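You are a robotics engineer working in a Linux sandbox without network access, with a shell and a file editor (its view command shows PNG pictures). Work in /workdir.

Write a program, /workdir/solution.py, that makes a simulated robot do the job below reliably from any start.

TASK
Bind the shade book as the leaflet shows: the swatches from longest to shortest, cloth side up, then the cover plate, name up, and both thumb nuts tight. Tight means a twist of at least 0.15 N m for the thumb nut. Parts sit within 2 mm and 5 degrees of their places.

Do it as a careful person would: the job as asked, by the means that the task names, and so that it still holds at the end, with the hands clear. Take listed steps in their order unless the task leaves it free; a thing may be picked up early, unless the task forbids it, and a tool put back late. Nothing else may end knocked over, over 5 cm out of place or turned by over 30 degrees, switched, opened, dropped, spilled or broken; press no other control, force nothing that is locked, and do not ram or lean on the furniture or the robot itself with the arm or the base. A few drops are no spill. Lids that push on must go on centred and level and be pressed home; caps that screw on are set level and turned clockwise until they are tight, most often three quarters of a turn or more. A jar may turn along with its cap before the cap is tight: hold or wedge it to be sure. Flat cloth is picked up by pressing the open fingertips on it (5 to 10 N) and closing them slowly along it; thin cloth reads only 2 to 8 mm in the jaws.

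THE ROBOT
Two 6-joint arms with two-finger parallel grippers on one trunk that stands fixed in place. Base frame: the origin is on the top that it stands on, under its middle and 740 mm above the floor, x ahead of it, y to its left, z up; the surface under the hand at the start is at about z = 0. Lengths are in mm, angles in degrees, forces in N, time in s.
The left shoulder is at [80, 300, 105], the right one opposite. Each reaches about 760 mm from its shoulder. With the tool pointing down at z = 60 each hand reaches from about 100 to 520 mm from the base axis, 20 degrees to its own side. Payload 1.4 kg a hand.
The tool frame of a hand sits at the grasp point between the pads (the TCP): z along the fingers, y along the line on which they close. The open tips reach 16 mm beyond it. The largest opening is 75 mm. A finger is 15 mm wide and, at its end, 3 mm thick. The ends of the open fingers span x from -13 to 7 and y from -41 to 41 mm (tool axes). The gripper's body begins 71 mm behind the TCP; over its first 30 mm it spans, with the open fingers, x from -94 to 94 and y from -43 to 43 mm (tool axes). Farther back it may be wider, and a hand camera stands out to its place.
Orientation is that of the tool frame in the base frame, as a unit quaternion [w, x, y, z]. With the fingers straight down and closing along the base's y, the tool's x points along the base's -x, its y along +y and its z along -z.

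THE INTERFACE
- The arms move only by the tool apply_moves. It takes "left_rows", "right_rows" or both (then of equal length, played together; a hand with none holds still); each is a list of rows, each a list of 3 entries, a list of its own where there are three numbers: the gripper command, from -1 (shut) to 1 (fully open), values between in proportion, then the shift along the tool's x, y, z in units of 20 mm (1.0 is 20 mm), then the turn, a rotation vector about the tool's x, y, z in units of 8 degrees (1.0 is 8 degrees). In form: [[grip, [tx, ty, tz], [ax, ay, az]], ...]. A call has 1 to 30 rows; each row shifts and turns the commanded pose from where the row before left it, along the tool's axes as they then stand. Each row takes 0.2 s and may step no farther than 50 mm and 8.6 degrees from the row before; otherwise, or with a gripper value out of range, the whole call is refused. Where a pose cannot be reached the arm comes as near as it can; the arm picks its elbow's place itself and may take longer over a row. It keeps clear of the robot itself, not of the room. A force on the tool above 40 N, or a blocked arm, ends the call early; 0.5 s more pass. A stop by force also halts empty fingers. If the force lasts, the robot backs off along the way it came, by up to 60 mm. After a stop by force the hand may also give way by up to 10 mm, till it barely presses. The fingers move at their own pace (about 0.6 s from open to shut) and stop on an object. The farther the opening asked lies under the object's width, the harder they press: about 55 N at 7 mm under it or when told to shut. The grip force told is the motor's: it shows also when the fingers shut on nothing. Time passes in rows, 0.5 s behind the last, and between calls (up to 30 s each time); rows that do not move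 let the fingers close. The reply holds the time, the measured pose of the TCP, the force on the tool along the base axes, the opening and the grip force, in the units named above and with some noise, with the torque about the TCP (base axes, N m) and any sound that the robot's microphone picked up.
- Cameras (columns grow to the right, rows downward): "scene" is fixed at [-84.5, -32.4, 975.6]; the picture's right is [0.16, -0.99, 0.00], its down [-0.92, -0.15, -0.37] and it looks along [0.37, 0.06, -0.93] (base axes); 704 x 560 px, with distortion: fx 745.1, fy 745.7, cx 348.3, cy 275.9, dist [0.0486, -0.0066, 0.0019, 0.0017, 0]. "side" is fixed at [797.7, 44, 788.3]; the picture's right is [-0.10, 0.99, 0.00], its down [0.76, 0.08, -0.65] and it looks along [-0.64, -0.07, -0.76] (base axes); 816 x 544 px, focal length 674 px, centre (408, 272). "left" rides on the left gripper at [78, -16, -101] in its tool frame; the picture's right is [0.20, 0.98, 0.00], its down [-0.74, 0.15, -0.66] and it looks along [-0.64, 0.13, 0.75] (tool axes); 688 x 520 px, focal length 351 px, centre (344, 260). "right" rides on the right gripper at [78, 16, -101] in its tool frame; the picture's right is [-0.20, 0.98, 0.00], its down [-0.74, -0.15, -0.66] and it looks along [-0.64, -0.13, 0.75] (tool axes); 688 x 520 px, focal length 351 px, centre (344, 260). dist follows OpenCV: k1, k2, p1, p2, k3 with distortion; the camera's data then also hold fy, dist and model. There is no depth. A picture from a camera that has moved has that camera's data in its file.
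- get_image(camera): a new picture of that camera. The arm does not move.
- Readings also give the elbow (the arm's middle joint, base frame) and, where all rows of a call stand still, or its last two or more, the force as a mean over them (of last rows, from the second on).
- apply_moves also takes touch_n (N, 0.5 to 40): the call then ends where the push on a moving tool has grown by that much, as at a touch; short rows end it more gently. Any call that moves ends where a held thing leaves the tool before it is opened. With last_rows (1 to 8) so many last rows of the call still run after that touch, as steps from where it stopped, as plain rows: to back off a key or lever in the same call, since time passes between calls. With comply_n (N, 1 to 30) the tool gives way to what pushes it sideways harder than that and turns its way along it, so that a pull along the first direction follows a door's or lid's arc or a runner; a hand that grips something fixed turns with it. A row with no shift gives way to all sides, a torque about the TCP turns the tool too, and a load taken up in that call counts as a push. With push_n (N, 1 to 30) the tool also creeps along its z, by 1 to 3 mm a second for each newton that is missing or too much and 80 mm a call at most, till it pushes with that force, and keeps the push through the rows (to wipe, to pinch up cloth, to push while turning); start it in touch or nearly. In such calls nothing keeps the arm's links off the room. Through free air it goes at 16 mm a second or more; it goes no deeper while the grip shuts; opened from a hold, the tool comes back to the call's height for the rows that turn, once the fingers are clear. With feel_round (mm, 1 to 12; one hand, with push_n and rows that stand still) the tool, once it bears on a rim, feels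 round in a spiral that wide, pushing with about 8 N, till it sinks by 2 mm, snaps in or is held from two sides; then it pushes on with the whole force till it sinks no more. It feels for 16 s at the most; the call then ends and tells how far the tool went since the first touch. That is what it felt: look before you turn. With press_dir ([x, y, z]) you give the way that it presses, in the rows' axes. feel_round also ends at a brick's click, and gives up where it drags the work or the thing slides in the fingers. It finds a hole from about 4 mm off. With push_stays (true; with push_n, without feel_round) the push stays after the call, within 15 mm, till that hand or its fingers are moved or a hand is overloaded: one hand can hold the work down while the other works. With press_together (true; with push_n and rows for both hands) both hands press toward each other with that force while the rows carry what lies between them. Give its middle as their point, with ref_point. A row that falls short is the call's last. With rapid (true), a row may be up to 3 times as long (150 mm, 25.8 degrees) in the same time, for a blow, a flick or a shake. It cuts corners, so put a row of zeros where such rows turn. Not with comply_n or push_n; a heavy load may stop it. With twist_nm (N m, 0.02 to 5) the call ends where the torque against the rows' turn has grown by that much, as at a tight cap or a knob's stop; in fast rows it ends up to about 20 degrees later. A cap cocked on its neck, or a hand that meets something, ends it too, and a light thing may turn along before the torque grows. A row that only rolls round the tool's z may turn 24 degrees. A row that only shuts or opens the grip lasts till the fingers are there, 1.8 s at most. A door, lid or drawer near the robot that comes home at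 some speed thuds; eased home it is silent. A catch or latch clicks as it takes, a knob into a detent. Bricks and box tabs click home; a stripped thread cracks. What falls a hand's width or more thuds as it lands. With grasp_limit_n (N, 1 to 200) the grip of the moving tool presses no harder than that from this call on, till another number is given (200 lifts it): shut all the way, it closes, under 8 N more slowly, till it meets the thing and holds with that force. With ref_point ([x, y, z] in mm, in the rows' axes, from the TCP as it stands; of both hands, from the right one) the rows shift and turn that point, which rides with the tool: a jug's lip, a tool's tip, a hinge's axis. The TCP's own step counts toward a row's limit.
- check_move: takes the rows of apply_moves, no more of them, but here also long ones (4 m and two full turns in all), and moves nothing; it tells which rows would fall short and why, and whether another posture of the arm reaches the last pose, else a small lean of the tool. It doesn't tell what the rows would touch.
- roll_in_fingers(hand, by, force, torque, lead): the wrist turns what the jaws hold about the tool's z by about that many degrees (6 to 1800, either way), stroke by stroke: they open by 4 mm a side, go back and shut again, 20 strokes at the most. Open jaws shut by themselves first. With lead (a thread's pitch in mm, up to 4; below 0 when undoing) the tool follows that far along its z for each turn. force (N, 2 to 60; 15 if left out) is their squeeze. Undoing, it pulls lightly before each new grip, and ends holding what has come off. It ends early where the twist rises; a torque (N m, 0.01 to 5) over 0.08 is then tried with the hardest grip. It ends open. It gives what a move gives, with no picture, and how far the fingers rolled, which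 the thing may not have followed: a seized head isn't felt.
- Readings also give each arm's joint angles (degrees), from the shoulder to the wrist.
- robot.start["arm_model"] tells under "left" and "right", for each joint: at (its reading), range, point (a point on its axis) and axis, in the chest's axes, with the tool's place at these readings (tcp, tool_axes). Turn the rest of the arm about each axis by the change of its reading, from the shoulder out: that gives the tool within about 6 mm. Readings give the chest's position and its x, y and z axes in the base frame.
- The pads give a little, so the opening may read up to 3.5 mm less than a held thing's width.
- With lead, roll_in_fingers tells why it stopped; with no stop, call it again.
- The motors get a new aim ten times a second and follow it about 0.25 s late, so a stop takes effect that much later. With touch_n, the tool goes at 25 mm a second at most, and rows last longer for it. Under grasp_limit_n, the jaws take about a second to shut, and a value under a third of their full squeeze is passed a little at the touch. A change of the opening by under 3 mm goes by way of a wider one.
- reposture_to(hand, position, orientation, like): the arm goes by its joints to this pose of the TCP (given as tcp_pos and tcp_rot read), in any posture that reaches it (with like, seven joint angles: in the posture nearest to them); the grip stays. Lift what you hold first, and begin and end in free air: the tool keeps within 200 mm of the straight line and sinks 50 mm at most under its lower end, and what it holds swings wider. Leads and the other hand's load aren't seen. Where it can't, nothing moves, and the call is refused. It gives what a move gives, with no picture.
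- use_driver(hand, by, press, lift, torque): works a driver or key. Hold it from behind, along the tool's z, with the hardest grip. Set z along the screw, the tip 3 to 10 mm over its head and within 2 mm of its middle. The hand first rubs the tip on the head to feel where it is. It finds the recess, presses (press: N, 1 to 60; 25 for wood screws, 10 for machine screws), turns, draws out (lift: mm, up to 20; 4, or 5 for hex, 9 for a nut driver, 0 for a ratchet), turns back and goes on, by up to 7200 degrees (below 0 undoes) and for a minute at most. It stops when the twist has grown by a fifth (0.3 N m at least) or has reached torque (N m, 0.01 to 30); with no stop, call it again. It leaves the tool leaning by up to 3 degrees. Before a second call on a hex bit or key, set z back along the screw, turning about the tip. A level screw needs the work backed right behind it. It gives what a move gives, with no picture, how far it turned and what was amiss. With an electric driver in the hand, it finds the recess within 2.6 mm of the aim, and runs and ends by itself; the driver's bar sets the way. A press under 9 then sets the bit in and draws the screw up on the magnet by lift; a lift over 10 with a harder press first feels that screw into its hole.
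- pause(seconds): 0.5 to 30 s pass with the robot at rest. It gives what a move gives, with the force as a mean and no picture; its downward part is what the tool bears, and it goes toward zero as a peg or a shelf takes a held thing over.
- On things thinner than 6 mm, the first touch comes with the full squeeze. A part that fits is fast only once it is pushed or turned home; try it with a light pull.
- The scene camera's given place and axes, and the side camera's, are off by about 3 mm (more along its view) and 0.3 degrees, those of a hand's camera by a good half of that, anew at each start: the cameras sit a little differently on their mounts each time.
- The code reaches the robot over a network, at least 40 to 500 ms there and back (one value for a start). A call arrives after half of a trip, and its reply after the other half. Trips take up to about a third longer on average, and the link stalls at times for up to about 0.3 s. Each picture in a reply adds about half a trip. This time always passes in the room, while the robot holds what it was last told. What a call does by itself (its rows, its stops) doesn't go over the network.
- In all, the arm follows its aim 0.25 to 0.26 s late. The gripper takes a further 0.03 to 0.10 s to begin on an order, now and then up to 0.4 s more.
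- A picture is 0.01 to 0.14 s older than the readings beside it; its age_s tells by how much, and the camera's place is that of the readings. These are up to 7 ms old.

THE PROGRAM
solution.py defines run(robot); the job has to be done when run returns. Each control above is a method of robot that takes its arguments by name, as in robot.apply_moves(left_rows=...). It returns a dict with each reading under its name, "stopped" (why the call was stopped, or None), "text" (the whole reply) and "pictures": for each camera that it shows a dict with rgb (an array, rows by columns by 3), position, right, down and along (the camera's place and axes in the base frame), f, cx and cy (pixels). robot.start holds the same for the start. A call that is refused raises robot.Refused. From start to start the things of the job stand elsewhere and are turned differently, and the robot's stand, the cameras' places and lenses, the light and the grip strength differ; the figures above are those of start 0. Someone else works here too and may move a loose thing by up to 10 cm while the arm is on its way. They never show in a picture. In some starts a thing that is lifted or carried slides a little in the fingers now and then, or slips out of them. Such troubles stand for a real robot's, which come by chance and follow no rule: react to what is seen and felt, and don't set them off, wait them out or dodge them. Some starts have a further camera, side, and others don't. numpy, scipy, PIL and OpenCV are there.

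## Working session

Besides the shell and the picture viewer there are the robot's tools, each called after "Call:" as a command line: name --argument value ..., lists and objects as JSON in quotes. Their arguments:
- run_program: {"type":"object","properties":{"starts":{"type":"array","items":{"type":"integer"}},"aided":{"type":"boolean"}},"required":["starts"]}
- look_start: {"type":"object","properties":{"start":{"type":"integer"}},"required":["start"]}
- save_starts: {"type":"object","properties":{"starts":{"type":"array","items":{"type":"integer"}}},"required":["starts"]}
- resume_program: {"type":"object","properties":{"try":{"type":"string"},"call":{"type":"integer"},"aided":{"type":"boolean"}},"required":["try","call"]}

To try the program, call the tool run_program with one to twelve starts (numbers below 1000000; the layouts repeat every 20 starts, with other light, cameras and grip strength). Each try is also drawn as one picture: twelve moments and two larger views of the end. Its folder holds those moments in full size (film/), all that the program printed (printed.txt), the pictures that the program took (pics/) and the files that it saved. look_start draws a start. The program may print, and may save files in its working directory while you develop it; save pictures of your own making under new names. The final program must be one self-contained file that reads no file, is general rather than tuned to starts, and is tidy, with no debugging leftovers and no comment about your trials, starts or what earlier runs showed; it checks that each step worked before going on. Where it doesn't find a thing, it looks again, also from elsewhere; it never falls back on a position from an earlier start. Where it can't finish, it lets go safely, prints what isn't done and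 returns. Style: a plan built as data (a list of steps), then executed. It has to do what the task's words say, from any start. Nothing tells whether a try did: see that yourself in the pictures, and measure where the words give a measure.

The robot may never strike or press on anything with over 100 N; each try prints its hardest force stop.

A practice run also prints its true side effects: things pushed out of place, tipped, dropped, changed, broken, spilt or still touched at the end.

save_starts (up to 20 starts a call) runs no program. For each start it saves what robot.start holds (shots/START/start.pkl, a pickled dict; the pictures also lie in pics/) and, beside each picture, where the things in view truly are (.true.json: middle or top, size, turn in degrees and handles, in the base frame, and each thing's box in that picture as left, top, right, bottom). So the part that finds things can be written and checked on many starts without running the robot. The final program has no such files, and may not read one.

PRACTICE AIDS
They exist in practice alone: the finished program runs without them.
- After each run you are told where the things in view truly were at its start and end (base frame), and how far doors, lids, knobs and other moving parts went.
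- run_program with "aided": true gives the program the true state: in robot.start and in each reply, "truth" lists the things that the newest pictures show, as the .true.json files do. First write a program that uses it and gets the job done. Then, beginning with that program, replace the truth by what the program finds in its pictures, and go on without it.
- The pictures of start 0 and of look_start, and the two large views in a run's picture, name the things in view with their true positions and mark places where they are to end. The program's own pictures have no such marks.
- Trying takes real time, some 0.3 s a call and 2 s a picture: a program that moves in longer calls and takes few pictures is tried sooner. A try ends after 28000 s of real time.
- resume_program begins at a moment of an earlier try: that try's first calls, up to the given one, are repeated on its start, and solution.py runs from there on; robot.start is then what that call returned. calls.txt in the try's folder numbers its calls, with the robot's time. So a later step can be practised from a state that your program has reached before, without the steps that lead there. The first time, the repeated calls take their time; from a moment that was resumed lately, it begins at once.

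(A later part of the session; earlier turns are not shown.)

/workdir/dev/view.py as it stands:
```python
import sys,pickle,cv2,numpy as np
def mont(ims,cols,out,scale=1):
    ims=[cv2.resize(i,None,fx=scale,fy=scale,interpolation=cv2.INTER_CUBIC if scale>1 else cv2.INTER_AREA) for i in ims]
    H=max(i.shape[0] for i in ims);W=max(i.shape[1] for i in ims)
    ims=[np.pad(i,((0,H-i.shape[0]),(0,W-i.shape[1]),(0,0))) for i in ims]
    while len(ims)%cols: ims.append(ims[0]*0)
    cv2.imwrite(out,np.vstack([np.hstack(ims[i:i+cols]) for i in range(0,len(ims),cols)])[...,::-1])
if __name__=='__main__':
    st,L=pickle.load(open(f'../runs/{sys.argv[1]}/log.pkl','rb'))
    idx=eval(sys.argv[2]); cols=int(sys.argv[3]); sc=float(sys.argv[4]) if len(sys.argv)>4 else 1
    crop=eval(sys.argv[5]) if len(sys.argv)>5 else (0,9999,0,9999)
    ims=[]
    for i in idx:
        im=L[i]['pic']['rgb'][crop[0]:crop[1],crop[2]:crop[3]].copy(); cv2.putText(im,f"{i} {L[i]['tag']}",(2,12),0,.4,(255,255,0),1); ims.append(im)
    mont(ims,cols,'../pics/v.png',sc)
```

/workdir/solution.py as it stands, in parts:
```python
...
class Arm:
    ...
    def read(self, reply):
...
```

Call:
run_program --starts '[178,179,180,181,182,183,184,185,186,187,188,189]'

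```text
start 178: the program ran to its end; ended at 1115 s after 568 calls; force stops 0; side effects: none; picture: runs/033_start178/film.png
truly, at the start (base frame, mm): blue swatch middle [337.0, -210.0, 22.0], turned -90.0 degrees; red swatch middle [348.0, 260.0, 22.0], turned -90.0 degrees; green swatch middle [359.0, 80.0, 22.0], turned -90.0 degrees; black swatch middle [405.0, 170.0, 22.0], turned -90.0 degrees; yellow swatch middle [416.0, -120.0, 22.0], turned -90.0 degrees; pink swatch middle [256.0, -120.0, 22.0], turned -90.0 degrees; teal swatch middle [247.0, 170.0, 22.0], turned -90.0 degrees; cover plate middle [424.0, -300.0, 22.0], turned -90.0 degrees; thumb nut middle [171.0, -375.0, 7.0], turned -158.0 degrees; thumb nut middle [475.0, -362.0, 9.0], turned -55.0 degrees; shade book back middle [335.0, -20.0, 34.0], turned -90.0 degrees; shade book board middle [340.0, -20.0, 10.0], turned -90.0 degrees; shade book leaflet middle [618.0, -25.0, 133.0], turned -89.0 degrees
truly, at the end (base frame, mm): blue swatch middle [336.0, -21.0, 24.0], turned -90.0 degrees; red swatch middle [347.0, -20.0, 27.0], turned -90.0 degrees; green swatch middle [358.0, -21.0, 30.0], turned -90.0 degrees; black swatch middle [369.0, -20.0, 33.0], turned -91.0 degrees; yellow swatch middle [380.0, -21.0, 36.0], turned -91.0 degrees; pink swatch middle [391.0, -21.0, 39.0], turned -90.0 degrees; teal swatch middle [402.0, -21.0, 42.0], turned -91.0 degrees; cover plate middle [412.0, -21.0, 46.0], turned -90.0 degrees; thumb nut middle [439.0, -21.0, 55.0], turned -129.0 degrees; thumb nut middle [387.0, -21.0, 55.0], turned 148.0 degrees; shade book back middle [334.0, -20.0, 34.0], turned -91.0 degrees; shade book board middle [340.0, -20.0, 10.0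], turned -90.0 degrees
bind yellow - stopped in row 11 (right hand): the held thing left the tool; the commanded pose is now the measured one
The book is bound and both nuts are tight.

start 179: the program ran to its end; ended at 1151 s after 552 calls; force stops 0; side effects: none; picture: runs/033_start179/film.png
truly, at the start (base frame, mm): blue swatch middle [337.0, -110.0, 22.0], turned -90.0 degrees; red swatch middle [348.0, 360.0, 22.0], turned -90.0 degrees; green swatch middle [359.0, 180.0, 22.0], turned -90.0 degrees; black swatch middle [405.0, 270.0, 22.0], turned -90.0 degrees; yellow swatch middle [416.0, -20.0, 22.0], turned -90.0 degrees; pink swatch middle [256.0, -20.0, 22.0], turned -90.0 degrees; teal swatch middle [247.0, 270.0, 22.0], turned -90.0 degrees; cover plate middle [424.0, -200.0, 22.0], turned -90.0 degrees; thumb nut middle [185.0, -214.0, 18.0], turned 94.0 degrees; thumb nut middle [315.0, -259.0, 11.0], turned 28.0 degrees; shade book back middle [335.0, 80.0, 34.0], turned -90.0 degrees; shade book board middle [340.0, 80.0, 10.0], turned -90.0 degrees; shade book leaflet middle [625.0, 75.0, 133.0], turned -90.0 degrees
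truly, at the end (base frame, mm): blue swatch middle [336.0, 79.0, 24.0], turned -90.0 degrees; red swatch middle [347.0, 79.0, 27.0], turned -90.0 degrees; green swatch middle [358.0, 80.0, 30.0], turned -91.0 degrees; black swatch middle [369.0, 80.0, 33.0], turned -91.0 degrees; yellow swatch middle [380.0, 80.0, 36.0], turned -91.0 degrees; pink swatch middle [391.0, 80.0, 39.0], turned -90.0 degrees; teal swatch middle [402.0, 80.0, 42.0], turned -91.0 degrees; cover plate middle [414.0, 79.0, 46.0], turned -90.0 degrees; thumb nut middle [439.0, 79.0, 55.0], turned 35.0 degrees; thumb nut middle [387.0, 79.0, 55.0], turned 97.0 degrees; shade book back middle [334.0, 80.0, 34.0], turned -91.0 degrees; shade book board middle [340.0, 80.0, 10.0], turned -90.0 degrees
bind red - the red does not go on
The book is bound and both nuts are tight.

start 180: the program ran to its end; ended at 1112 s after 541 calls; force stops 0; side effects: none; picture: runs/033_start180/film.png
truly, at the start (base frame, mm): blue swatch middle [287.0, -160.0, 22.0], turned -90.0 degrees; red swatch middle [298.0, 310.0, 22.0], turned -90.0 degrees; green swatch middle [309.0, 130.0, 22.0], turned -90.0 degrees; black swatch middle [355.0, 220.0, 22.0], turned -90.0 degrees; yellow swatch middle [366.0, -70.0, 22.0], turned -90.0 degrees; pink swatch middle [206.0, -70.0, 22.0], turned -90.0 degrees; teal swatch middle [197.0, 220.0, 22.0], turned -90.0 degrees; cover plate middle [374.0, -250.0, 22.0], turned -90.0 degrees; thumb nut middle [132.0, -217.0, 18.0], turned 0.0 degrees; thumb nut middle [282.0, -314.0, 12.0], turned 176.0 degrees; shade book leaflet middle [572.0, 47.0, 133.0], turned -90.0 degrees; shade book back middle [285.0, 30.0, 34.0], turned -90.0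 degrees; shade book board middle [290.0, 30.0, 10.0], turned -90.0 degrees
truly, at the end (base frame, mm): blue swatch middle [286.0, 30.0, 24.0], turned -90.0 degrees; red swatch middle [297.0, 30.0, 27.0], turned -91.0 degrees; green swatch middle [308.0, 30.0, 30.0], turned -91.0 degrees; black swatch middle [319.0, 30.0, 33.0], turned -91.0 degrees; yellow swatch middle [330.0, 30.0, 36.0], turned -91.0 degrees; pink swatch middle [341.0, 29.0, 39.0], turned -91.0 degrees; teal swatch middle [352.0, 29.0, 42.0], turned -91.0 degrees; cover plate middle [363.0, 29.0, 46.0], turned -90.0 degrees; thumb nut middle [390.0, 29.0, 55.0], turned -110.0 degrees; thumb nut middle [338.0, 29.0, 55.0], turned 37.0 degrees; shade book back middle [285.0, 30.0, 34.0], turned -91.0 degrees; shade book board middle [290.0, 30.0, 10.0], turned -90.0 degrees
The book is bound and both nuts are tight.

start 181: the program ran to its end; ended at 1135 s after 455 calls; force stops 0; side effects: none; picture: runs/033_start181/film.png
truly, at the start (base frame, mm): blue swatch middle [287.0, -210.0, 22.0], turned -90.0 degrees; red swatch middle [298.0, 260.0, 22.0], turned -90.0 degrees; green swatch middle [309.0, 80.0, 22.0], turned -90.0 degrees; black swatch middle [355.0, 170.0, 22.0], turned -90.0 degrees; yellow swatch middle [366.0, -120.0, 22.0], turned -90.0 degrees; pink swatch middle [206.0, -120.0, 22.0], turned -90.0 degrees; teal swatch middle [197.0, 170.0, 22.0], turned -90.0 degrees; cover plate middle [374.0, -300.0, 22.0], turned -90.0 degrees; thumb nut middle [270.0, -364.0, 7.0], turned 61.0 degrees; thumb nut middle [184.0, -398.0, 7.0], turned 85.0 degrees; shade book leaflet middle [568.0, -44.0, 133.0], turned -91.0 degrees; shade book back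 middle [285.0, -20.0, 34.0], turned -90.0 degrees; shade book board middle [290.0, -20.0, 10.0], turned -90.0 degrees
truly, at the end (base frame, mm): blue swatch middle [288.0, -20.0, 24.0], turned -91.0 degrees; red swatch middle [298.0, -20.0, 27.0], turned -91.0 degrees; green swatch middle [310.0, -20.0, 30.0], turned -91.0 degrees; black swatch middle [320.0, -21.0, 33.0], turned -91.0 degrees; yellow swatch middle [331.0, -20.0, 36.0], turned -90.0 degrees; pink swatch middle [342.0, -21.0, 39.0], turned -91.0 degrees; teal swatch middle [354.0, -21.0, 42.0], turned -90.0 degrees; cover plate middle [364.0, -21.0, 46.0], turned -90.0 degrees; thumb nut middle [390.0, -21.0, 55.0], turned 66.0 degrees; thumb nut middle [338.0, -21.0, 55.0], turned 89.0 degrees; shade book back middle [285.0, -20.0, 34.0], turned -91.0 degrees; shade book board middle [290.0, -20.0, 10.0], turned -90.0 degrees
The book is bound and both nuts are tight.

start 182: the program ran to its end; ended at 1120 s after 492 calls; force stops 0; side effects: none; picture: runs/033_start182/film.png
truly, at the start (base frame, mm): blue swatch middle [337.0, -110.0, 22.0], turned -90.0 degrees; red swatch middle [348.0, 360.0, 22.0], turned -90.0 degrees; green swatch middle [359.0, 180.0, 22.0], turned -90.0 degrees; black swatch middle [405.0, 270.0, 22.0], turned -90.0 degrees; yellow swatch middle [416.0, -20.0, 22.0], turned -90.0 degrees; pink swatch middle [256.0, -20.0, 22.0], turned -90.0 degrees; teal swatch middle [247.0, 270.0, 22.0], turned -90.0 degrees; cover plate middle [424.0, -200.0, 22.0], turned -90.0 degrees; thumb nut middle [401.0, -294.0, 7.0], turned 12.0 degrees; thumb nut middle [254.0, -276.0, 7.0], turned -8.0 degrees; shade book back middle [335.0,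 80.0, 34.0], turned -90.0 degrees; shade book board middle [340.0, 80.0, 10.0], turned -90.0 degrees; shade book leaflet middle [623.0, 84.0, 133.0], turned -90.0 degrees
truly, at the end (base frame, mm): blue swatch middle [335.0, 80.0, 24.0], turned -90.0 degrees; red swatch middle [346.0, 80.0, 27.0], turned -91.0 degrees; green swatch middle [357.0, 80.0, 30.0], turned -91.0 degrees; black swatch middle [368.0, 80.0, 33.0], turned -91.0 degrees; yellow swatch middle [379.0, 80.0, 36.0], turned -91.0 degrees; pink swatch middle [390.0, 79.0, 39.0], turned -91.0 degrees; teal swatch middle [402.0, 79.0, 42.0], turned -91.0 degrees; cover plate middle [413.0, 79.0, 46.0], turned -90.0 degrees; thumb nut middle [439.0, 79.0, 55.0], turned -16.0 degrees; thumb nut middle [387.0, 79.0, 55.0], turned -113.0 degrees; shade book back middle [334.0, 80.0, 34.0], turned -91.0 degrees; shade book board middle [340.0, 80.0, 10.0], turned -90.0 degrees
The book is bound and both nuts are tight.

start 183: the program ran to its end; ended at 1045 s after 501 calls; force stops 0; side effects: none; picture: runs/033_start183/film.png
truly, at the start (base frame, mm): blue swatch middle [337.0, -210.0, 22.0], turned -90.0 degrees; red swatch middle [348.0, 260.0, 22.0], turned -90.0 degrees; green swatch middle [359.0, 80.0, 22.0], turned -90.0 degrees; black swatch middle [405.0, 170.0, 22.0], turned -90.0 degrees; yellow swatch middle [416.0, -120.0, 22.0], turned -90.0 degrees; pink swatch middle [256.0, -120.0, 22.0], turned -90.0 degrees; teal swatch middle [247.0, 170.0, 22.0], turned -90.0 degrees; cover plate middle [424.0, -300.0, 22.0], turned -90.0 degrees; thumb nut middle [197.0, -362.0, 9.0], turned -28.0 degrees; thumb nut middle [334.0, -397.0, 7.0], turned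 -140.0 degrees; shade book back middle [335.0, -20.0, 34.0], turned -90.0 degrees; shade book board middle [340.0, -20.0, 10.0], turned -90.0 degrees; shade book leaflet middle [619.0, -48.0, 133.0], turned -90.0 degrees
truly, at the end (base frame, mm): blue swatch middle [336.0, -20.0, 24.0], turned -90.0 degrees; red swatch middle [347.0, -20.0, 27.0], turned -91.0 degrees; green swatch middle [358.0, -20.0, 30.0], turned -91.0 degrees; black swatch middle [369.0, -20.0, 33.0], turned -91.0 degrees; yellow swatch middle [380.0, -20.0, 36.0], turned -91.0 degrees; pink swatch middle [391.0, -21.0, 39.0], turned -91.0 degrees; teal swatch middle [402.0, -21.0, 42.0], turned -91.0 degrees; cover plate middle [413.0, -21.0, 46.0], turned -90.0 degrees; thumb nut middle [439.0, -21.0, 55.0], turned 1.0 degrees; thumb nut middle [387.0, -21.0, 55.0], turned 179.0 degrees; shade book back middle [334.0, -20.0, 34.0], turned -91.0 degrees; shade book board middle [340.0, -20.0, 10.0], turned -90.0 degrees
The book is bound and both nuts are tight.

start 184: the program ran to its end; ended at 997 s after 469 calls; force stops 0; side effects: none; picture: runs/033_start184/film.png
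truly, at the start (base frame, mm): blue swatch middle [337.0, -210.0, 22.0], turned -90.0 degrees; red swatch middle [348.0, 260.0, 22.0], turned -90.0 degrees; green swatch middle [359.0, 80.0, 22.0], turned -90.0 degrees; black swatch middle [405.0, 170.0, 22.0], turned -90.0 degrees; yellow swatch middle [416.0, -120.0, 22.0], turned -90.0 degrees; pink swatch middle [256.0, -120.0, 22.0], turned -90.0 degrees; teal swatch middle [247.0, 170.0, 22.0], turned -90.0 degrees; cover plate middle [424.0, -300.0, 22.0], turned -90.0 degrees; thumb nut middle [182.0, -365.0, 7.0], turned -58.0 degrees; thumb nut middle [279.0, -370.0, 7.0], turned -141.0 degrees; shade book back middle [335.0, -20.0, 34.0], turned -90.0 degrees; shade book board middle [340.0, -20.0, 10.0], turned -90.0 degrees; shade book leaflet middle [623.0, -19.0, 133.0], turned -90.0 degrees
truly, at the end (base frame, mm): blue swatch middle [337.0, -21.0, 24.0], turned -90.0 degrees; red swatch middle [348.0, -21.0, 27.0], turned -90.0 degrees; green swatch middle [359.0, -20.0, 30.0], turned -90.0 degrees; black swatch middle [370.0, -20.0, 33.0], turned -91.0 degrees; yellow swatch middle [381.0, -20.0, 36.0], turned -91.0 degrees; pink swatch middle [392.0, -20.0, 39.0], turned -91.0 degrees; teal swatch middle [403.0, -21.0, 42.0], turned -91.0 degrees; cover plate middle [414.0, -21.0, 46.0], turned -89.0 degrees; thumb nut middle [388.0, -21.0, 55.0], turned -19.0 degrees; thumb nut middle [440.0, -21.0, 55.0], turned -127.0 degrees; shade book back middle [335.0, -20.0, 34.0], turned -91.0 degrees; shade book board middle [340.0, -20.0, 10.0], turned -90.0 degrees
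The book is bound and both nuts are tight.

start 185: the program ran to its end; ended at 1027 s after 513 calls; force stops 0; side effects: none; picture: runs/033_start185/film.png
truly, at the start (base frame, mm): blue swatch middle [337.0, -110.0, 22.0], turned -90.0 degrees; red swatch middle [348.0, 360.0, 22.0], turned -90.0 degrees; green swatch middle [359.0, 180.0, 22.0], turned -90.0 degrees; black swatch middle [405.0, 270.0, 22.0], turned -90.0 degrees; yellow swatch middle [416.0, -20.0, 22.0], turned -90.0 degrees; pink swatch middle [256.0, -20.0, 22.0], turned -90.0 degrees; teal swatch middle [247.0, 270.0, 22.0], turned -90.0 degrees; cover plate middle [424.0, -200.0, 22.0], turned -90.0 degrees; thumb nut middle [161.0, -198.0, 7.0], turned 123.0 degrees; thumb nut middle [158.0, -257.0, 7.0], turned -28.0 degrees; shade book back middle [335.0, 80.0, 34.0], turned -90.0 degrees; shade book board middle [340.0, 80.0, 10.0], turned -90.0 degrees; shade book leaflet middle [615.0, 80.0, 133.0], turned -90.0 degrees
truly, at the end (base frame, mm): blue swatch middle [338.0, 80.0, 24.0], turned -90.0 degrees; red swatch middle [349.0, 80.0, 27.0], turned -90.0 degrees; green swatch middle [359.0, 80.0, 30.0], turned -91.0 degrees; black swatch middle [370.0, 80.0, 33.0], turned -91.0 degrees; yellow swatch middle [382.0, 80.0, 36.0], turned -91.0 degrees; pink swatch middle [392.0, 80.0, 39.0], turned -91.0 degrees; teal swatch middle [404.0, 80.0, 42.0], turned -91.0 degrees; cover plate middle [415.0, 80.0, 46.0], turned -91.0 degrees; thumb nut middle [389.0, 79.0, 55.0], turned -4.0 degrees; thumb nut middle [441.0, 79.0, 55.0], turned -46.0 degrees; shade book back middle [336.0, 80.0, 34.0], turned -91.0 degrees; shade book board middle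 [340.0, 80.0, 10.0], turned -90.0 degrees
The book is bound and both nuts are tight.

start 186: the program ran to its end; ended at 1084 s after 473 calls; force stops 0; side effects: none; picture: runs/033_start186/film.png
truly, at the start (base frame, mm): blue swatch middle [337.0, -210.0, 22.0], turned -90.0 degrees; red swatch middle [348.0, 260.0, 22.0], turned -90.0 degrees; green swatch middle [359.0, 80.0, 22.0], turned -90.0 degrees; black swatch middle [405.0, 170.0, 22.0], turned -90.0 degrees; yellow swatch middle [416.0, -120.0, 22.0], turned -90.0 degrees; pink swatch middle [256.0, -120.0, 22.0], turned -90.0 degrees; teal swatch middle [247.0, 170.0, 22.0], turned -90.0 degrees; cover plate middle [424.0, -300.0, 22.0], turned -90.0 degrees; thumb nut middle [208.0, -395.0, 7.0], turned -106.0 degrees; thumb nut middle [154.0, -143.0, 7.0], turned 4.0 degrees; shade book back middle [335.0, -20.0, 34.0], turned -90.0 degrees; shade book board middle [340.0, -20.0, 10.0], turned -90.0 degrees; shade book leaflet middle [615.0, -20.0, 133.0], turned -90.0 degrees
truly, at the end (base frame, mm): blue swatch middle [336.0, -20.0, 24.0], turned -91.0 degrees; red swatch middle [347.0, -20.0, 27.0], turned -91.0 degrees; green swatch middle [358.0, -20.0, 30.0], turned -91.0 degrees; black swatch middle [369.0, -20.0, 33.0], turned -91.0 degrees; yellow swatch middle [380.0, -21.0, 36.0], turned -91.0 degrees; pink swatch middle [391.0, -21.0, 39.0], turned -91.0 degrees; teal swatch middle [402.0, -21.0, 42.0], turned -90.0 degrees; cover plate middle [414.0, -21.0, 46.0], turned -90.0 degrees; thumb nut middle [439.0, -21.0, 55.0], turned -126.0 degrees; thumb nut middle [387.0, -21.0, 55.0], turned -83.0 degrees; shade book back middle [334.0,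 -20.0, 34.0], turned -91.0 degrees; shade book board middle [340.0, -20.0, 10.0], turned -90.0 degrees
bind green - stopped in row 12 (left hand): the held thing left the tool; the commanded pose is now the measured one
The book is bound and both nuts are tight.

start 187: the program ran to its end; ended at 1074 s after 498 calls; force stops 0; side effects: none; picture: runs/033_start187/film.png
truly, at the start (base frame, mm): blue swatch middle [337.0, -160.0, 22.0], turned -90.0 degrees; red swatch middle [348.0, 310.0, 22.0], turned -90.0 degrees; green swatch middle [359.0, 130.0, 22.0], turned -90.0 degrees; black swatch middle [405.0, 220.0, 22.0], turned -90.0 degrees; yellow swatch middle [416.0, -70.0, 22.0], turned -90.0 degrees; pink swatch middle [256.0, -70.0, 22.0], turned -90.0 degrees; teal swatch middle [247.0, 220.0, 22.0], turned -90.0 degrees; cover plate middle [424.0, -250.0, 22.0], turned -90.0 degrees; thumb nut middle [164.0, -6.0, 12.0], turned 89.0 degrees; thumb nut middle [211.0, -223.0, 18.0], turned 87.0 degrees; shade book back middle [335.0, 30.0, 34.0], turned -90.0 degrees; shade book board middle [340.0, 30.0, 10.0], turned -90.0 degrees; shade book leaflet middle [616.0, 34.0, 133.0], turned -90.0 degrees
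truly, at the end (base frame, mm): blue swatch middle [336.0, 30.0, 24.0], turned -90.0 degrees; red swatch middle [346.0, 30.0, 27.0], turned -90.0 degrees; green swatch middle [358.0, 30.0, 30.0], turned -90.0 degrees; black swatch middle [369.0, 30.0, 33.0], turned -90.0 degrees; yellow swatch middle [380.0, 29.0, 36.0], turned -90.0 degrees; pink swatch middle [391.0, 30.0, 39.0], turned -91.0 degrees; teal swatch middle [402.0, 30.0, 42.0], turned -91.0 degrees; cover plate middle [412.0, 29.0, 46.0], turned -90.0 degrees; thumb nut middle [387.0, 29.0, 55.0], turned -162.0 degrees; thumb nut middle [439.0, 29.0, 55.0], turned -2.0 degrees; shade book back middle [334.0, 30.0, 34.0], turned -91.0 degrees; shade book board middle [340.0, 30.0, 10.0], turned -90.0 degrees
The book is bound and both nuts are tight.

start 188: the program ran to its end; ended at 1153 s after 484 calls; force stops 0; side effects: none; picture: runs/033_start188/film.png
truly, at the start (base frame, mm): blue swatch middle [337.0, -110.0, 22.0], turned -90.0 degrees; red swatch middle [348.0, 360.0, 22.0], turned -90.0 degrees; green swatch middle [359.0, 180.0, 22.0], turned -90.0 degrees; black swatch middle [405.0, 270.0, 22.0], turned -90.0 degrees; yellow swatch middle [416.0, -20.0, 22.0], turned -90.0 degrees; pink swatch middle [256.0, -20.0, 22.0], turned -90.0 degrees; teal swatch middle [247.0, 270.0, 22.0], turned -90.0 degrees; cover plate middle [424.0, -200.0, 22.0], turned -90.0 degrees; thumb nut middle [258.0, -219.0, 18.0], turned 36.0 degrees; thumb nut middle [317.0, -268.0, 7.0], turned 34.0 degrees; shade book back middle [335.0, 80.0, 34.0], turned -90.0 degrees; shade book board middle [340.0, 80.0, 10.0], turned -90.0 degrees; shade book leaflet middle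 [615.0, 80.0, 133.0], turned -90.0 degrees
truly, at the end (base frame, mm): blue swatch middle [339.0, 81.0, 24.0], turned -91.0 degrees; red swatch middle [350.0, 80.0, 27.0], turned -91.0 degrees; green swatch middle [360.0, 80.0, 30.0], turned -91.0 degrees; black swatch middle [371.0, 80.0, 33.0], turned -91.0 degrees; yellow swatch middle [382.0, 80.0, 36.0], turned -91.0 degrees; pink swatch middle [394.0, 80.0, 39.0], turned -91.0 degrees; teal swatch middle [404.0, 79.0, 42.0], turned -91.0 degrees; cover plate middle [416.0, 79.0, 46.0], turned -90.0 degrees; thumb nut middle [441.0, 79.0, 55.0], turned -18.0 degrees; thumb nut middle [389.0, 79.0, 55.0], turned -115.0 degrees; shade book back middle [336.0, 80.0, 34.0], turned -91.0 degrees; shade book board middle [340.0, 80.0, 10.0], turned -90.0 degrees
The book is bound and both nuts are tight.

start 189: the program ran to its end; ended at 1252 s after 520 calls; force stops 0; side effects: none; picture: runs/033_start189/film.png
truly, at the start (base frame, mm): blue swatch middle [337.0, -210.0, 22.0], turned -90.0 degrees; red swatch middle [348.0, 260.0, 22.0], turned -90.0 degrees; green swatch middle [359.0, 80.0, 22.0], turned -90.0 degrees; black swatch middle [405.0, 170.0, 22.0], turned -90.0 degrees; yellow swatch middle [416.0, -120.0, 22.0], turned -90.0 degrees; pink swatch middle [256.0, -120.0, 22.0], turned -90.0 degrees; teal swatch middle [247.0, 170.0, 22.0], turned -90.0 degrees; cover plate middle [424.0, -300.0, 22.0], turned -90.0 degrees; thumb nut middle [165.0, -54.0, 7.0], turned 68.0 degrees; thumb nut middle [273.0, -385.0, 7.0], turned 94.0 degrees; shade book back middle [335.0, -20.0, 34.0], turned -90.0 degrees; shade book board middle [340.0, -20.0, 10.0], turned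 -90.0 degrees; shade book leaflet middle [613.0, -18.0, 133.0], turned -90.0 degrees
truly, at the end (base frame, mm): blue swatch middle [336.0, -20.0, 24.0], turned -91.0 degrees; red swatch middle [347.0, -21.0, 27.0], turned -91.0 degrees; green swatch middle [358.0, -20.0, 30.0], turned -91.0 degrees; black swatch middle [369.0, -20.0, 33.0], turned -91.0 degrees; yellow swatch middle [380.0, -21.0, 36.0], turned -91.0 degrees; pink swatch middle [391.0, -20.0, 39.0], turned -91.0 degrees; teal swatch middle [402.0, -21.0, 42.0], turned -91.0 degrees; cover plate middle [413.0, -21.0, 46.0], turned -89.0 degrees; thumb nut middle [387.0, -21.0, 55.0], turned 112.0 degrees; thumb nut middle [439.0, -21.0, 55.0], turned 47.0 degrees; shade book back middle [334.0, -20.0, 34.0], turned -91.0 degrees; shade book board middle [340.0, -20.0, 10.0], turned -90.0 degrees
The book is bound and both nuts are tight.
```

```bash
cd /workdir/dev; cp ../solution.py clean_v25.py; python3 ends.py 033; ls ../runs/033_start179; ls ../runs/033_start179/film; cat ends.py
```

```text
calls.txt
film
film.png
pics
printed.txt
solution.py
00_0s.png
01_41s.png
02_93s.png
03_136s.png
04_193s.png
05_270s.png
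06_430s.png
07_587s.png
08_725s.png
09_827s.png
10_1020s.png
11_1151s.png
import sys,glob,os,cv2,json,numpy as np
from view import mont
ims=[]
for d in sorted(glob.glob(f'/workdir/runs/{sys.argv[1]}_*')):
    F=sorted(glob.glob(d+'/pics/*.png'),key=lambda f:int(os.path.basename(f).split('_')[0]))
    im=cv2.imread(F[-1])[...,::-1]; h,w=im.shape[:2]
    im=cv2.resize(im,(688,520))[0:400,94:594].copy(); cv2.putText(im,d[-3:],(5,22),0,0.8,(255,0,255),2); ims.append(im)
mont(ims,4,'/workdir/pics/v.png',1)
```

View /workdir/pics/v.png

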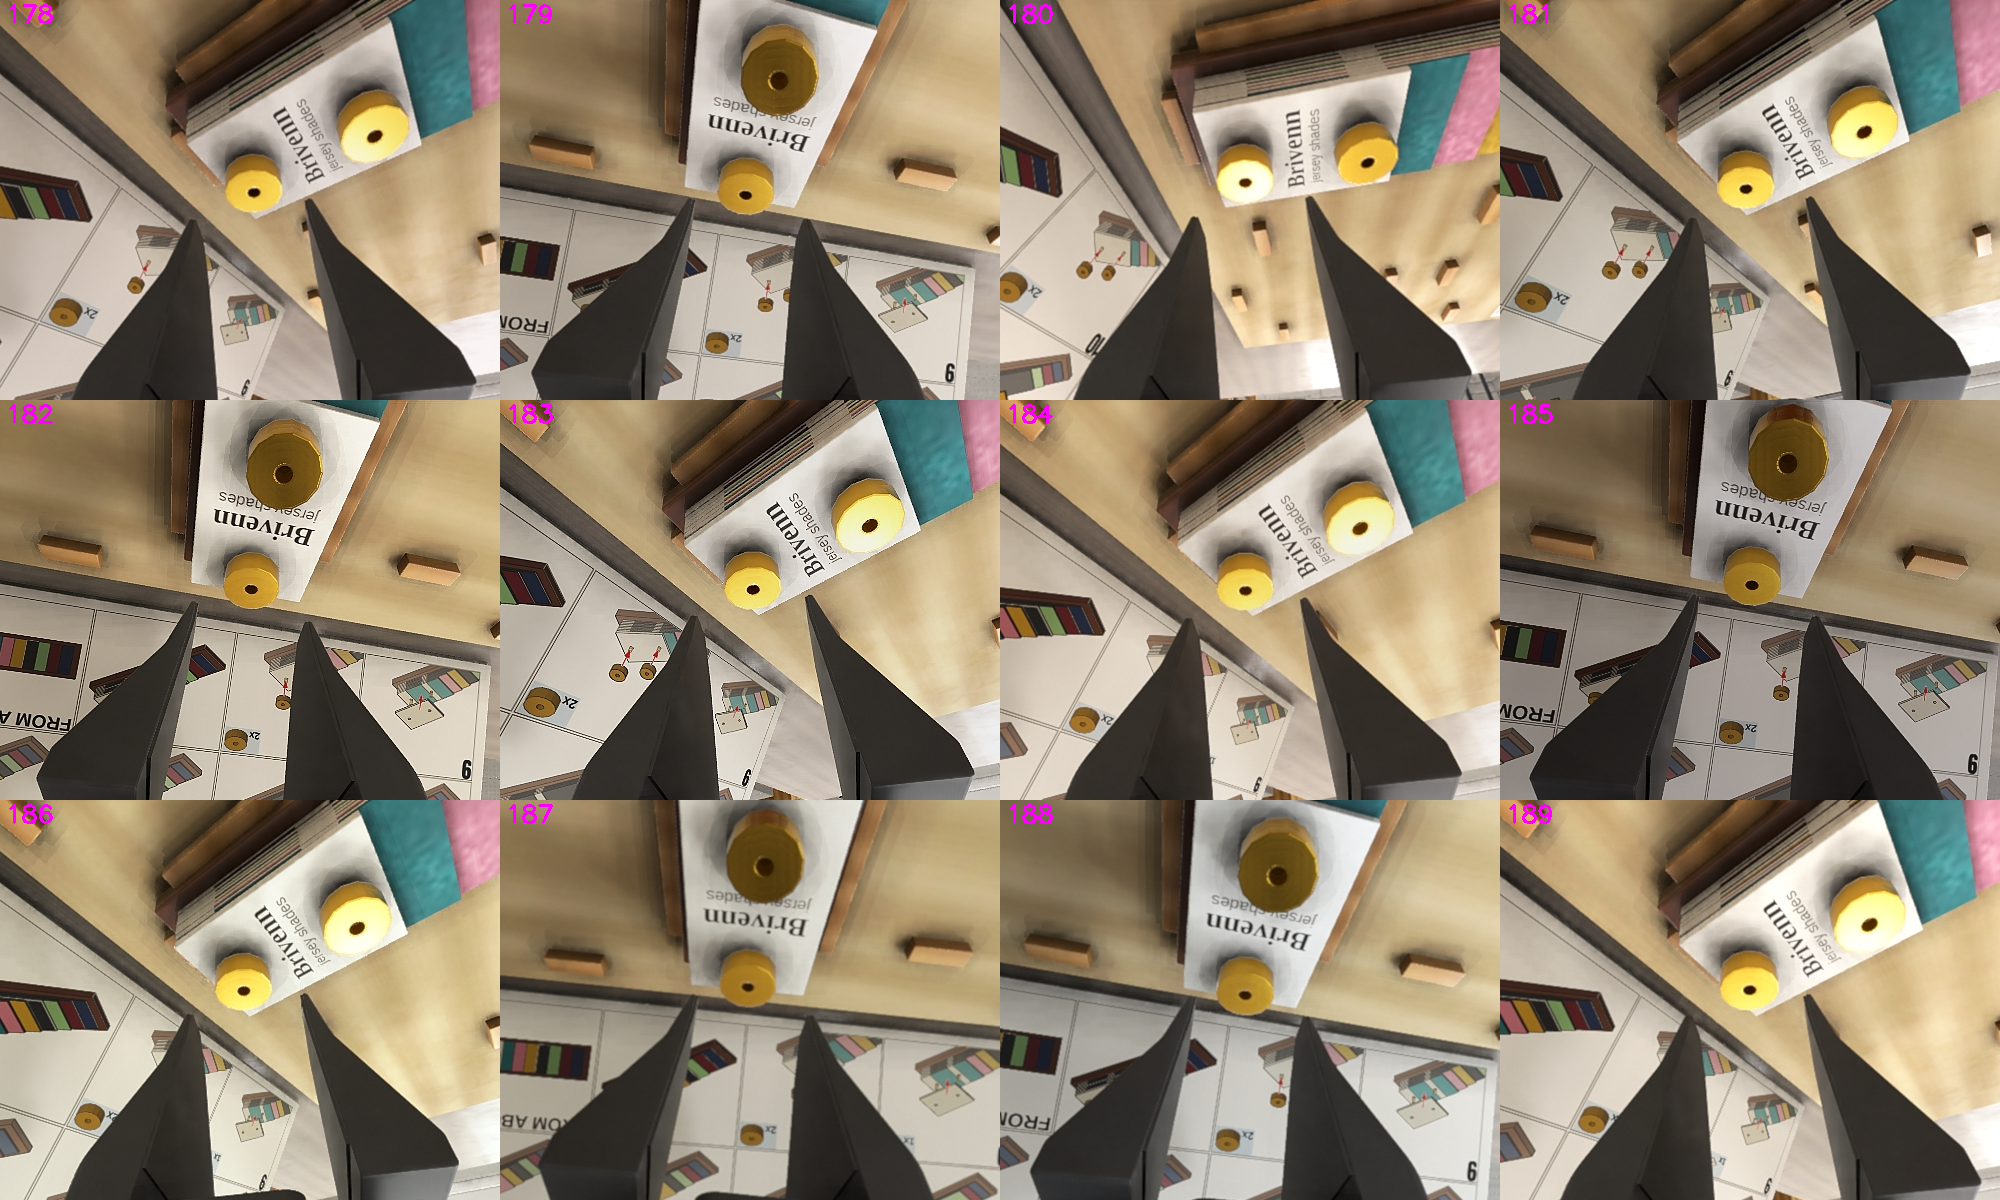

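View /workdir/runs/033_start179/film.png

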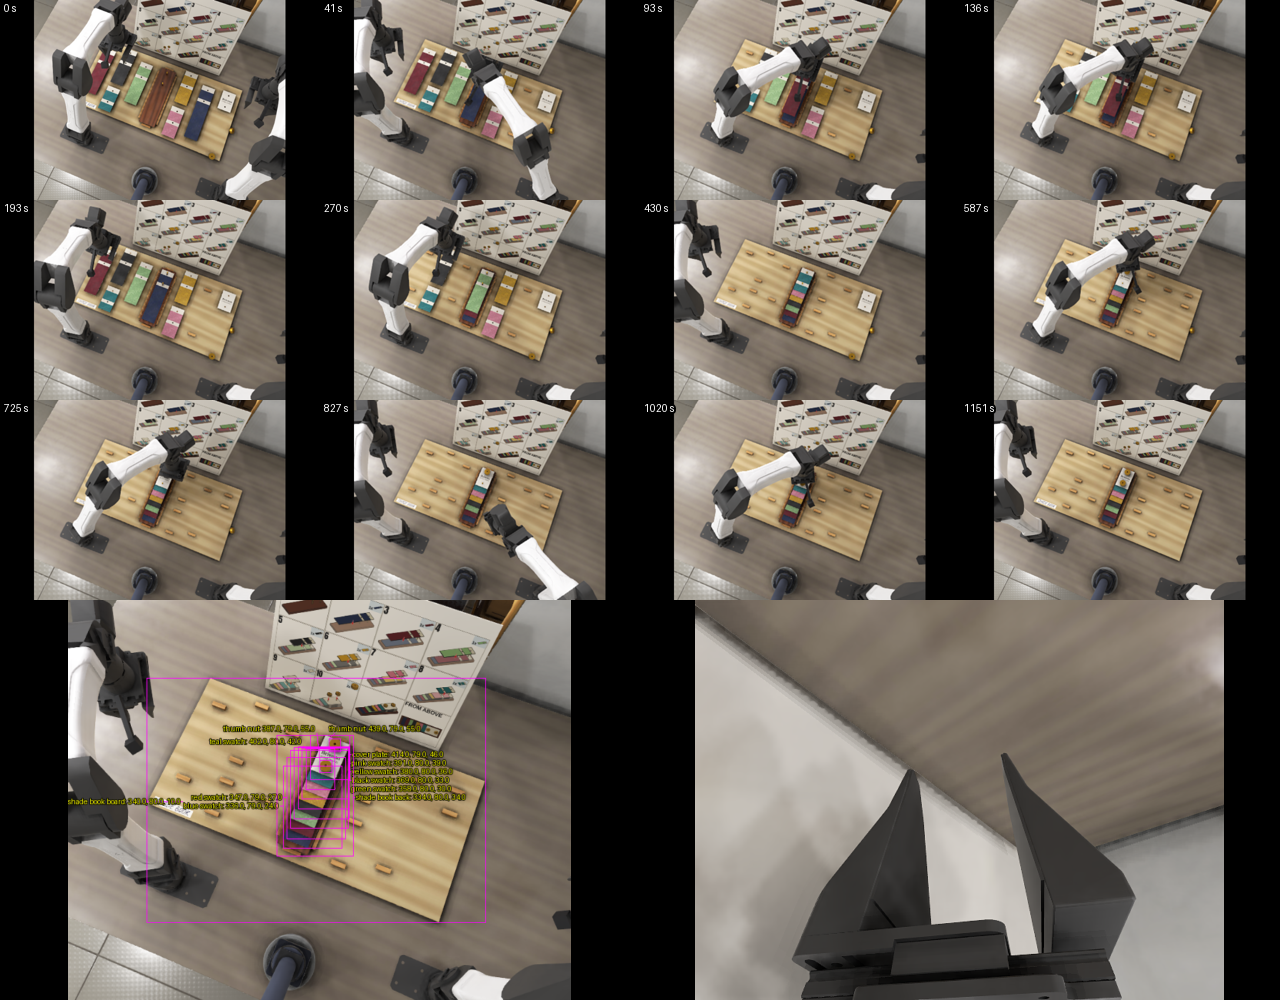

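```bash
cd /workdir/runs; for d in 033_*; do echo "== $d"; cat $d/printed.txt; cmp $d/solution.py ../solution.py; done; tail -22 033_start179/calls.txt | cut -c1-260; grep -ihE "thud|crack|stopped|refus" 033_*/calls.txt | cut -c1-200 | sed 's/^[0-9 .:s]*//' | sort | uniq -c | sort -rn | head -20
```

```text
== 033_start178
bind yellow - stopped in row 11 (right hand): the held thing left the tool; the commanded pose is now the measured one
The book is bound and both nuts are tight.
== 033_start179
bind red - the red does not go on
The book is bound and both nuts are tight.
== 033_start180
The book is bound and both nuts are tight.
== 033_start181
The book is bound and both nuts are tight.
== 033_start182
The book is bound and both nuts are tight.
== 033_start183
The book is bound and both nuts are tight.
== 033_start184
The book is bound and both nuts are tight.
== 033_start185
The book is bound and both nuts are tight.
== 033_start186
bind green - stopped in row 12 (left hand): the held thing left the tool; the commanded pose is now the measured one
The book is bound and both nuts are tight.
== 033_start187
The book is bound and both nuts are tight.
== 033_start188
The book is bound and both nuts are tight.
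== 033_start189
The book is bound and both nuts are tight.
531 1110.0 s apply_moves
532 1114.5 s apply_moves
533 1115.7 s apply_moves
534 1119.6 s apply_moves
535 1120.6 s apply_moves
536 1122.0 s apply_moves
537 1123.2 s pause
538 1123.3 s get_image
539 1129.4 s apply_moves
540 1130.3 s reposture_to
541 1133.5 s apply_moves
542 1134.4 s reposture_to
543 1135.5 s pause
544 1135.6 s get_image
545 1137.6 s apply_moves
546 1139.0 s apply_moves
547 1142.9 s apply_moves
548 1143.9 s apply_moves
549 1145.3 s apply_moves
550 1146.5 s pause
551 1146.6 s get_image
552 1151.2 s apply_moves
```

```bash
cd /workdir/runs; ls 032_start166; for d in 032_*; do echo "== $d"; grep -v "CHECK " $d/printed.txt $d/out.txt 2>/dev/null | grep -iE "twist|tight" | tail -3 | cut -c1-200; done | head -60
```

```text
calls.txt
film
film.png
log.pkl
out.txt
pics
printed.txt
solution.py
state_119.pkl
state_141.pkl
state_163.pkl
state_195.pkl
state_220.pkl
state_3.pkl
state_338.pkl
state_38.pkl
state_455.pkl
state_465.pkl
state_467.pkl
state_64.pkl
state_95.pkl
== 032_start166
032_start166/printed.txt:The book is bound and both nuts are tight.
032_start166/out.txt:[465|p58|932s] CHECKPOINT 465 ('retighten', 'far')
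== 032_start167
032_start167/printed.txt:The book is bound and both nuts are tight.
032_start167/out.txt:[505|p65|1193s] CHECKPOINT 505 ('retighten', 'far')
== 032_start168
032_start168/printed.txt:The book is bound and both nuts are tight.
032_start168/out.txt:[481|p56|962s] CHECKPOINT 481 ('retighten', 'far')
== 032_start169
032_start169/printed.txt:The book is bound and both nuts are tight.
032_start169/out.txt:[516|p61|1130s] CHECKPOINT 516 ('retighten', 'far')
== 032_start170
032_start170/printed.txt:The book is bound and both nuts are tight.
032_start170/out.txt:[477|p59|1022s] CHECKPOINT 477 ('retighten', 'far')
== 032_start171
032_start171/printed.txt:The book is bound and both nuts are tight.
032_start171/out.txt:[615|p83|1227s] CHECKPOINT 615 ('retighten', 'far')
== 032_start172
032_start172/printed.txt:The book is bound and both nuts are tight.
032_start172/out.txt:[482|p61|1039s] CHECKPOINT 482 ('retighten', 'far')
== 032_start173
032_start173/printed.txt:The book is bound and both nuts are tight.
032_start173/out.txt:[484|p60|1135s] CHECKPOINT 484 ('retighten', 'far')
== 032_start174
032_start174/printed.txt:The book is bound and both nuts are tight.
032_start174/out.txt:[491|p65|1112s] CHECKPOINT 491 ('retighten', 'far')
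== 032_start175
032_start175/printed.txt:The book is bound and both nuts are tight.
032_start175/out.txt:[519|p62|1161s] CHECKPOINT 519 ('retighten', 'far')
== 032_start176
032_start176/printed.txt:The book is bound and both nuts are tight.
032_start176/out.txt:[490|p62|1008s] CHECKPOINT 490 ('retighten', 'far')
== 032_start177
032_start177/printed.txt:The book is bound and both nuts are tight.
032_start177/out.txt:[503|p61|1154s] CHECKPOINT 503 ('retighten', 'far')
```

```bash
cd /workdir/dev; grep -v "CHECK " ../runs/032_start166/out.txt | tail -14 | cut -c1-220; ls ../runs/033_start178/pics | grep scene | grep png; ls ../runs/033_start186/pics | grep scene | grep png; python3 -c "
import ast,sys
s=open('/workdir/solution.py').read(); ast.parse(s)
import re
print([w for w in ('dbg','open(','pickle','truth','import os','import sys','time.sleep') if w in s])"
```

```text
[455|p56|915s] on post 0.8 [0.19 0.   0.18] 0.13
[455|p56|915s] CHECKPOINT 455 ('fasten', 'near')
[455|p56|915s] sweeps far [('right', 15, 120), ('right', 20, 120), ('right', 25, 120), ('right', 30, 120), ('left', 25, 110), ('left', 30, 120)]
[458|p57|922s]   look r  [435.1 -24.   98.4] d [-0.2  0.7  0.1] [ 0.  -0.   0.1] sd [0.14 0.17 0.13] boa175/199 bla13/14 yel21/21 pin21/21 tea21/21 cov19/21
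[458|p57|922s] book [-1.85 -1.11  0.  ] -0.32
[458|p57|922s] on post 0.91 [ 0.4  -0.24  0.47] 0.04
[461|p57|929s] stroke 2217.29 0.42 [0.06 0.07 0.5 ] 23.3 [ 0.49  1.69 -1.49] [0. 0. 0.] [ 0.   -1.86  1.35 -1.23  1.29  3.68]
[465|p58|932s]   look r  [430.8 -24.7 101.6] d [0.2 0.  0.6] [-0.  -0.1  0.1] sd [0.15 0.19 0.13] boa113/156 pin10/10 tea14/14 cov33/37
[465|p58|932s] book [-1.83 -0.93  0.  ] -0.3
[465|p58|932s] on post 0.87 [0.15 0.   0.17] 0.06
[465|p58|932s] CHECKPOINT 465 ('retighten', 'far')
[466|p58|938s] resync right [-0.4  -1.63  1.59 -0.34  1.02  1.2 ]
[467|p58|938s] CHECKPOINT 467 clear
[467|p58|938s] real 859.42 cpu 29.63
000_scene.png
003_scene.png
153_scene.png
328_scene.png
465_scene.png
000_scene.png
003_scene.png
092_scene.png
263_scene.png
395_scene.png
[]
```

```bash
cd /workdir/dev; python3 - <<'E'
import cv2, glob, re
from view import mont
ims=[cv2.imread(f)[...,::-1].copy() for f in ('/workdir/runs/033_start178/pics/153_scene.png','/workdir/runs/033_start186/pics/092_scene.png')]
mont(ims,2,'/workdir/pics/v.png',1)
vals=[]
for d in sorted(glob.glob('/workdir/runs/032_*')):
    last=None; row=[]
    for l in open(d+'/out.txt'):
        m=re.search(r'\] stroke (\S+) (\S+)',l)
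        if m: last=float(m.group(2))
        if 'CHECKPOINT' in l and ('fasten' in l or 'retighten' in l): row.append(last)
    vals+=row; print(d[-3:],row)
print(min(vals),max(vals))
E
```

```text
166 [0.41, 0.3, 0.42]
167 [0.36, 0.39, 0.32]
168 [0.57, 0.39, 0.47]
169 [0.43, 0.44, 0.35]
170 [0.41, 0.52, 0.34]
171 [0.34, 0.62, 0.6]
172 [0.41, 0.45, 0.45]
173 [0.44, 0.43, 0.65]
174 [0.43, 0.5, 0.28]
175 [0.38, 0.65, 0.33]
176 [0.42, 0.58, 0.37]
177 [0.44, 0.57, 0.36]
0.28 0.65
```

View /workdir/pics/v.png

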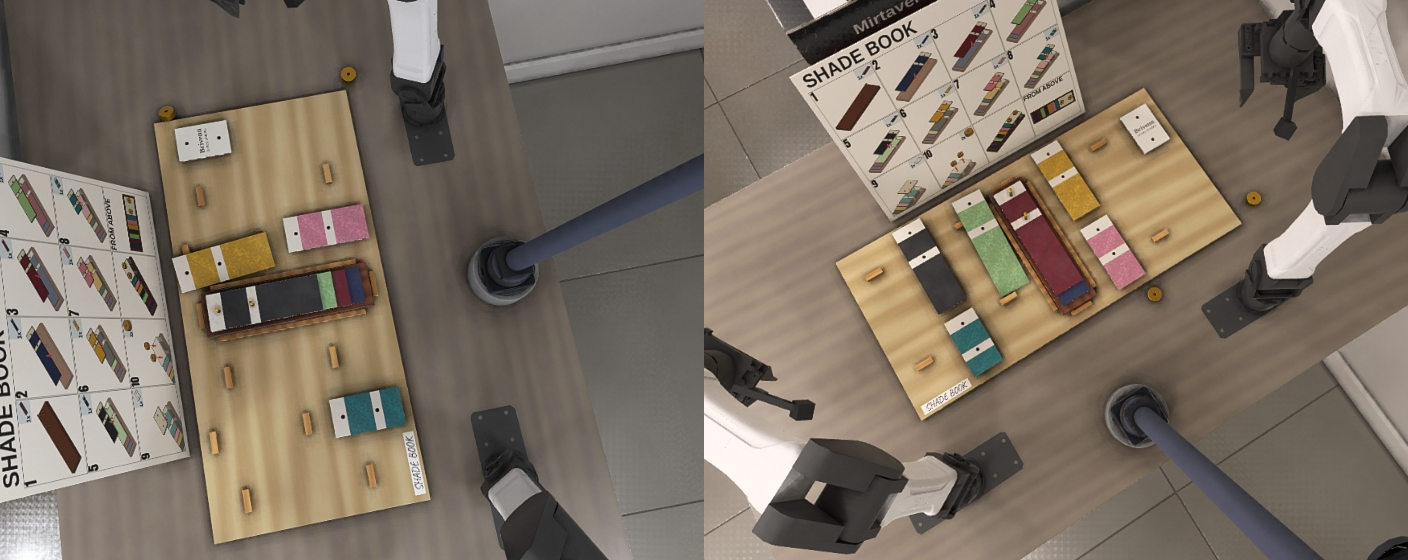

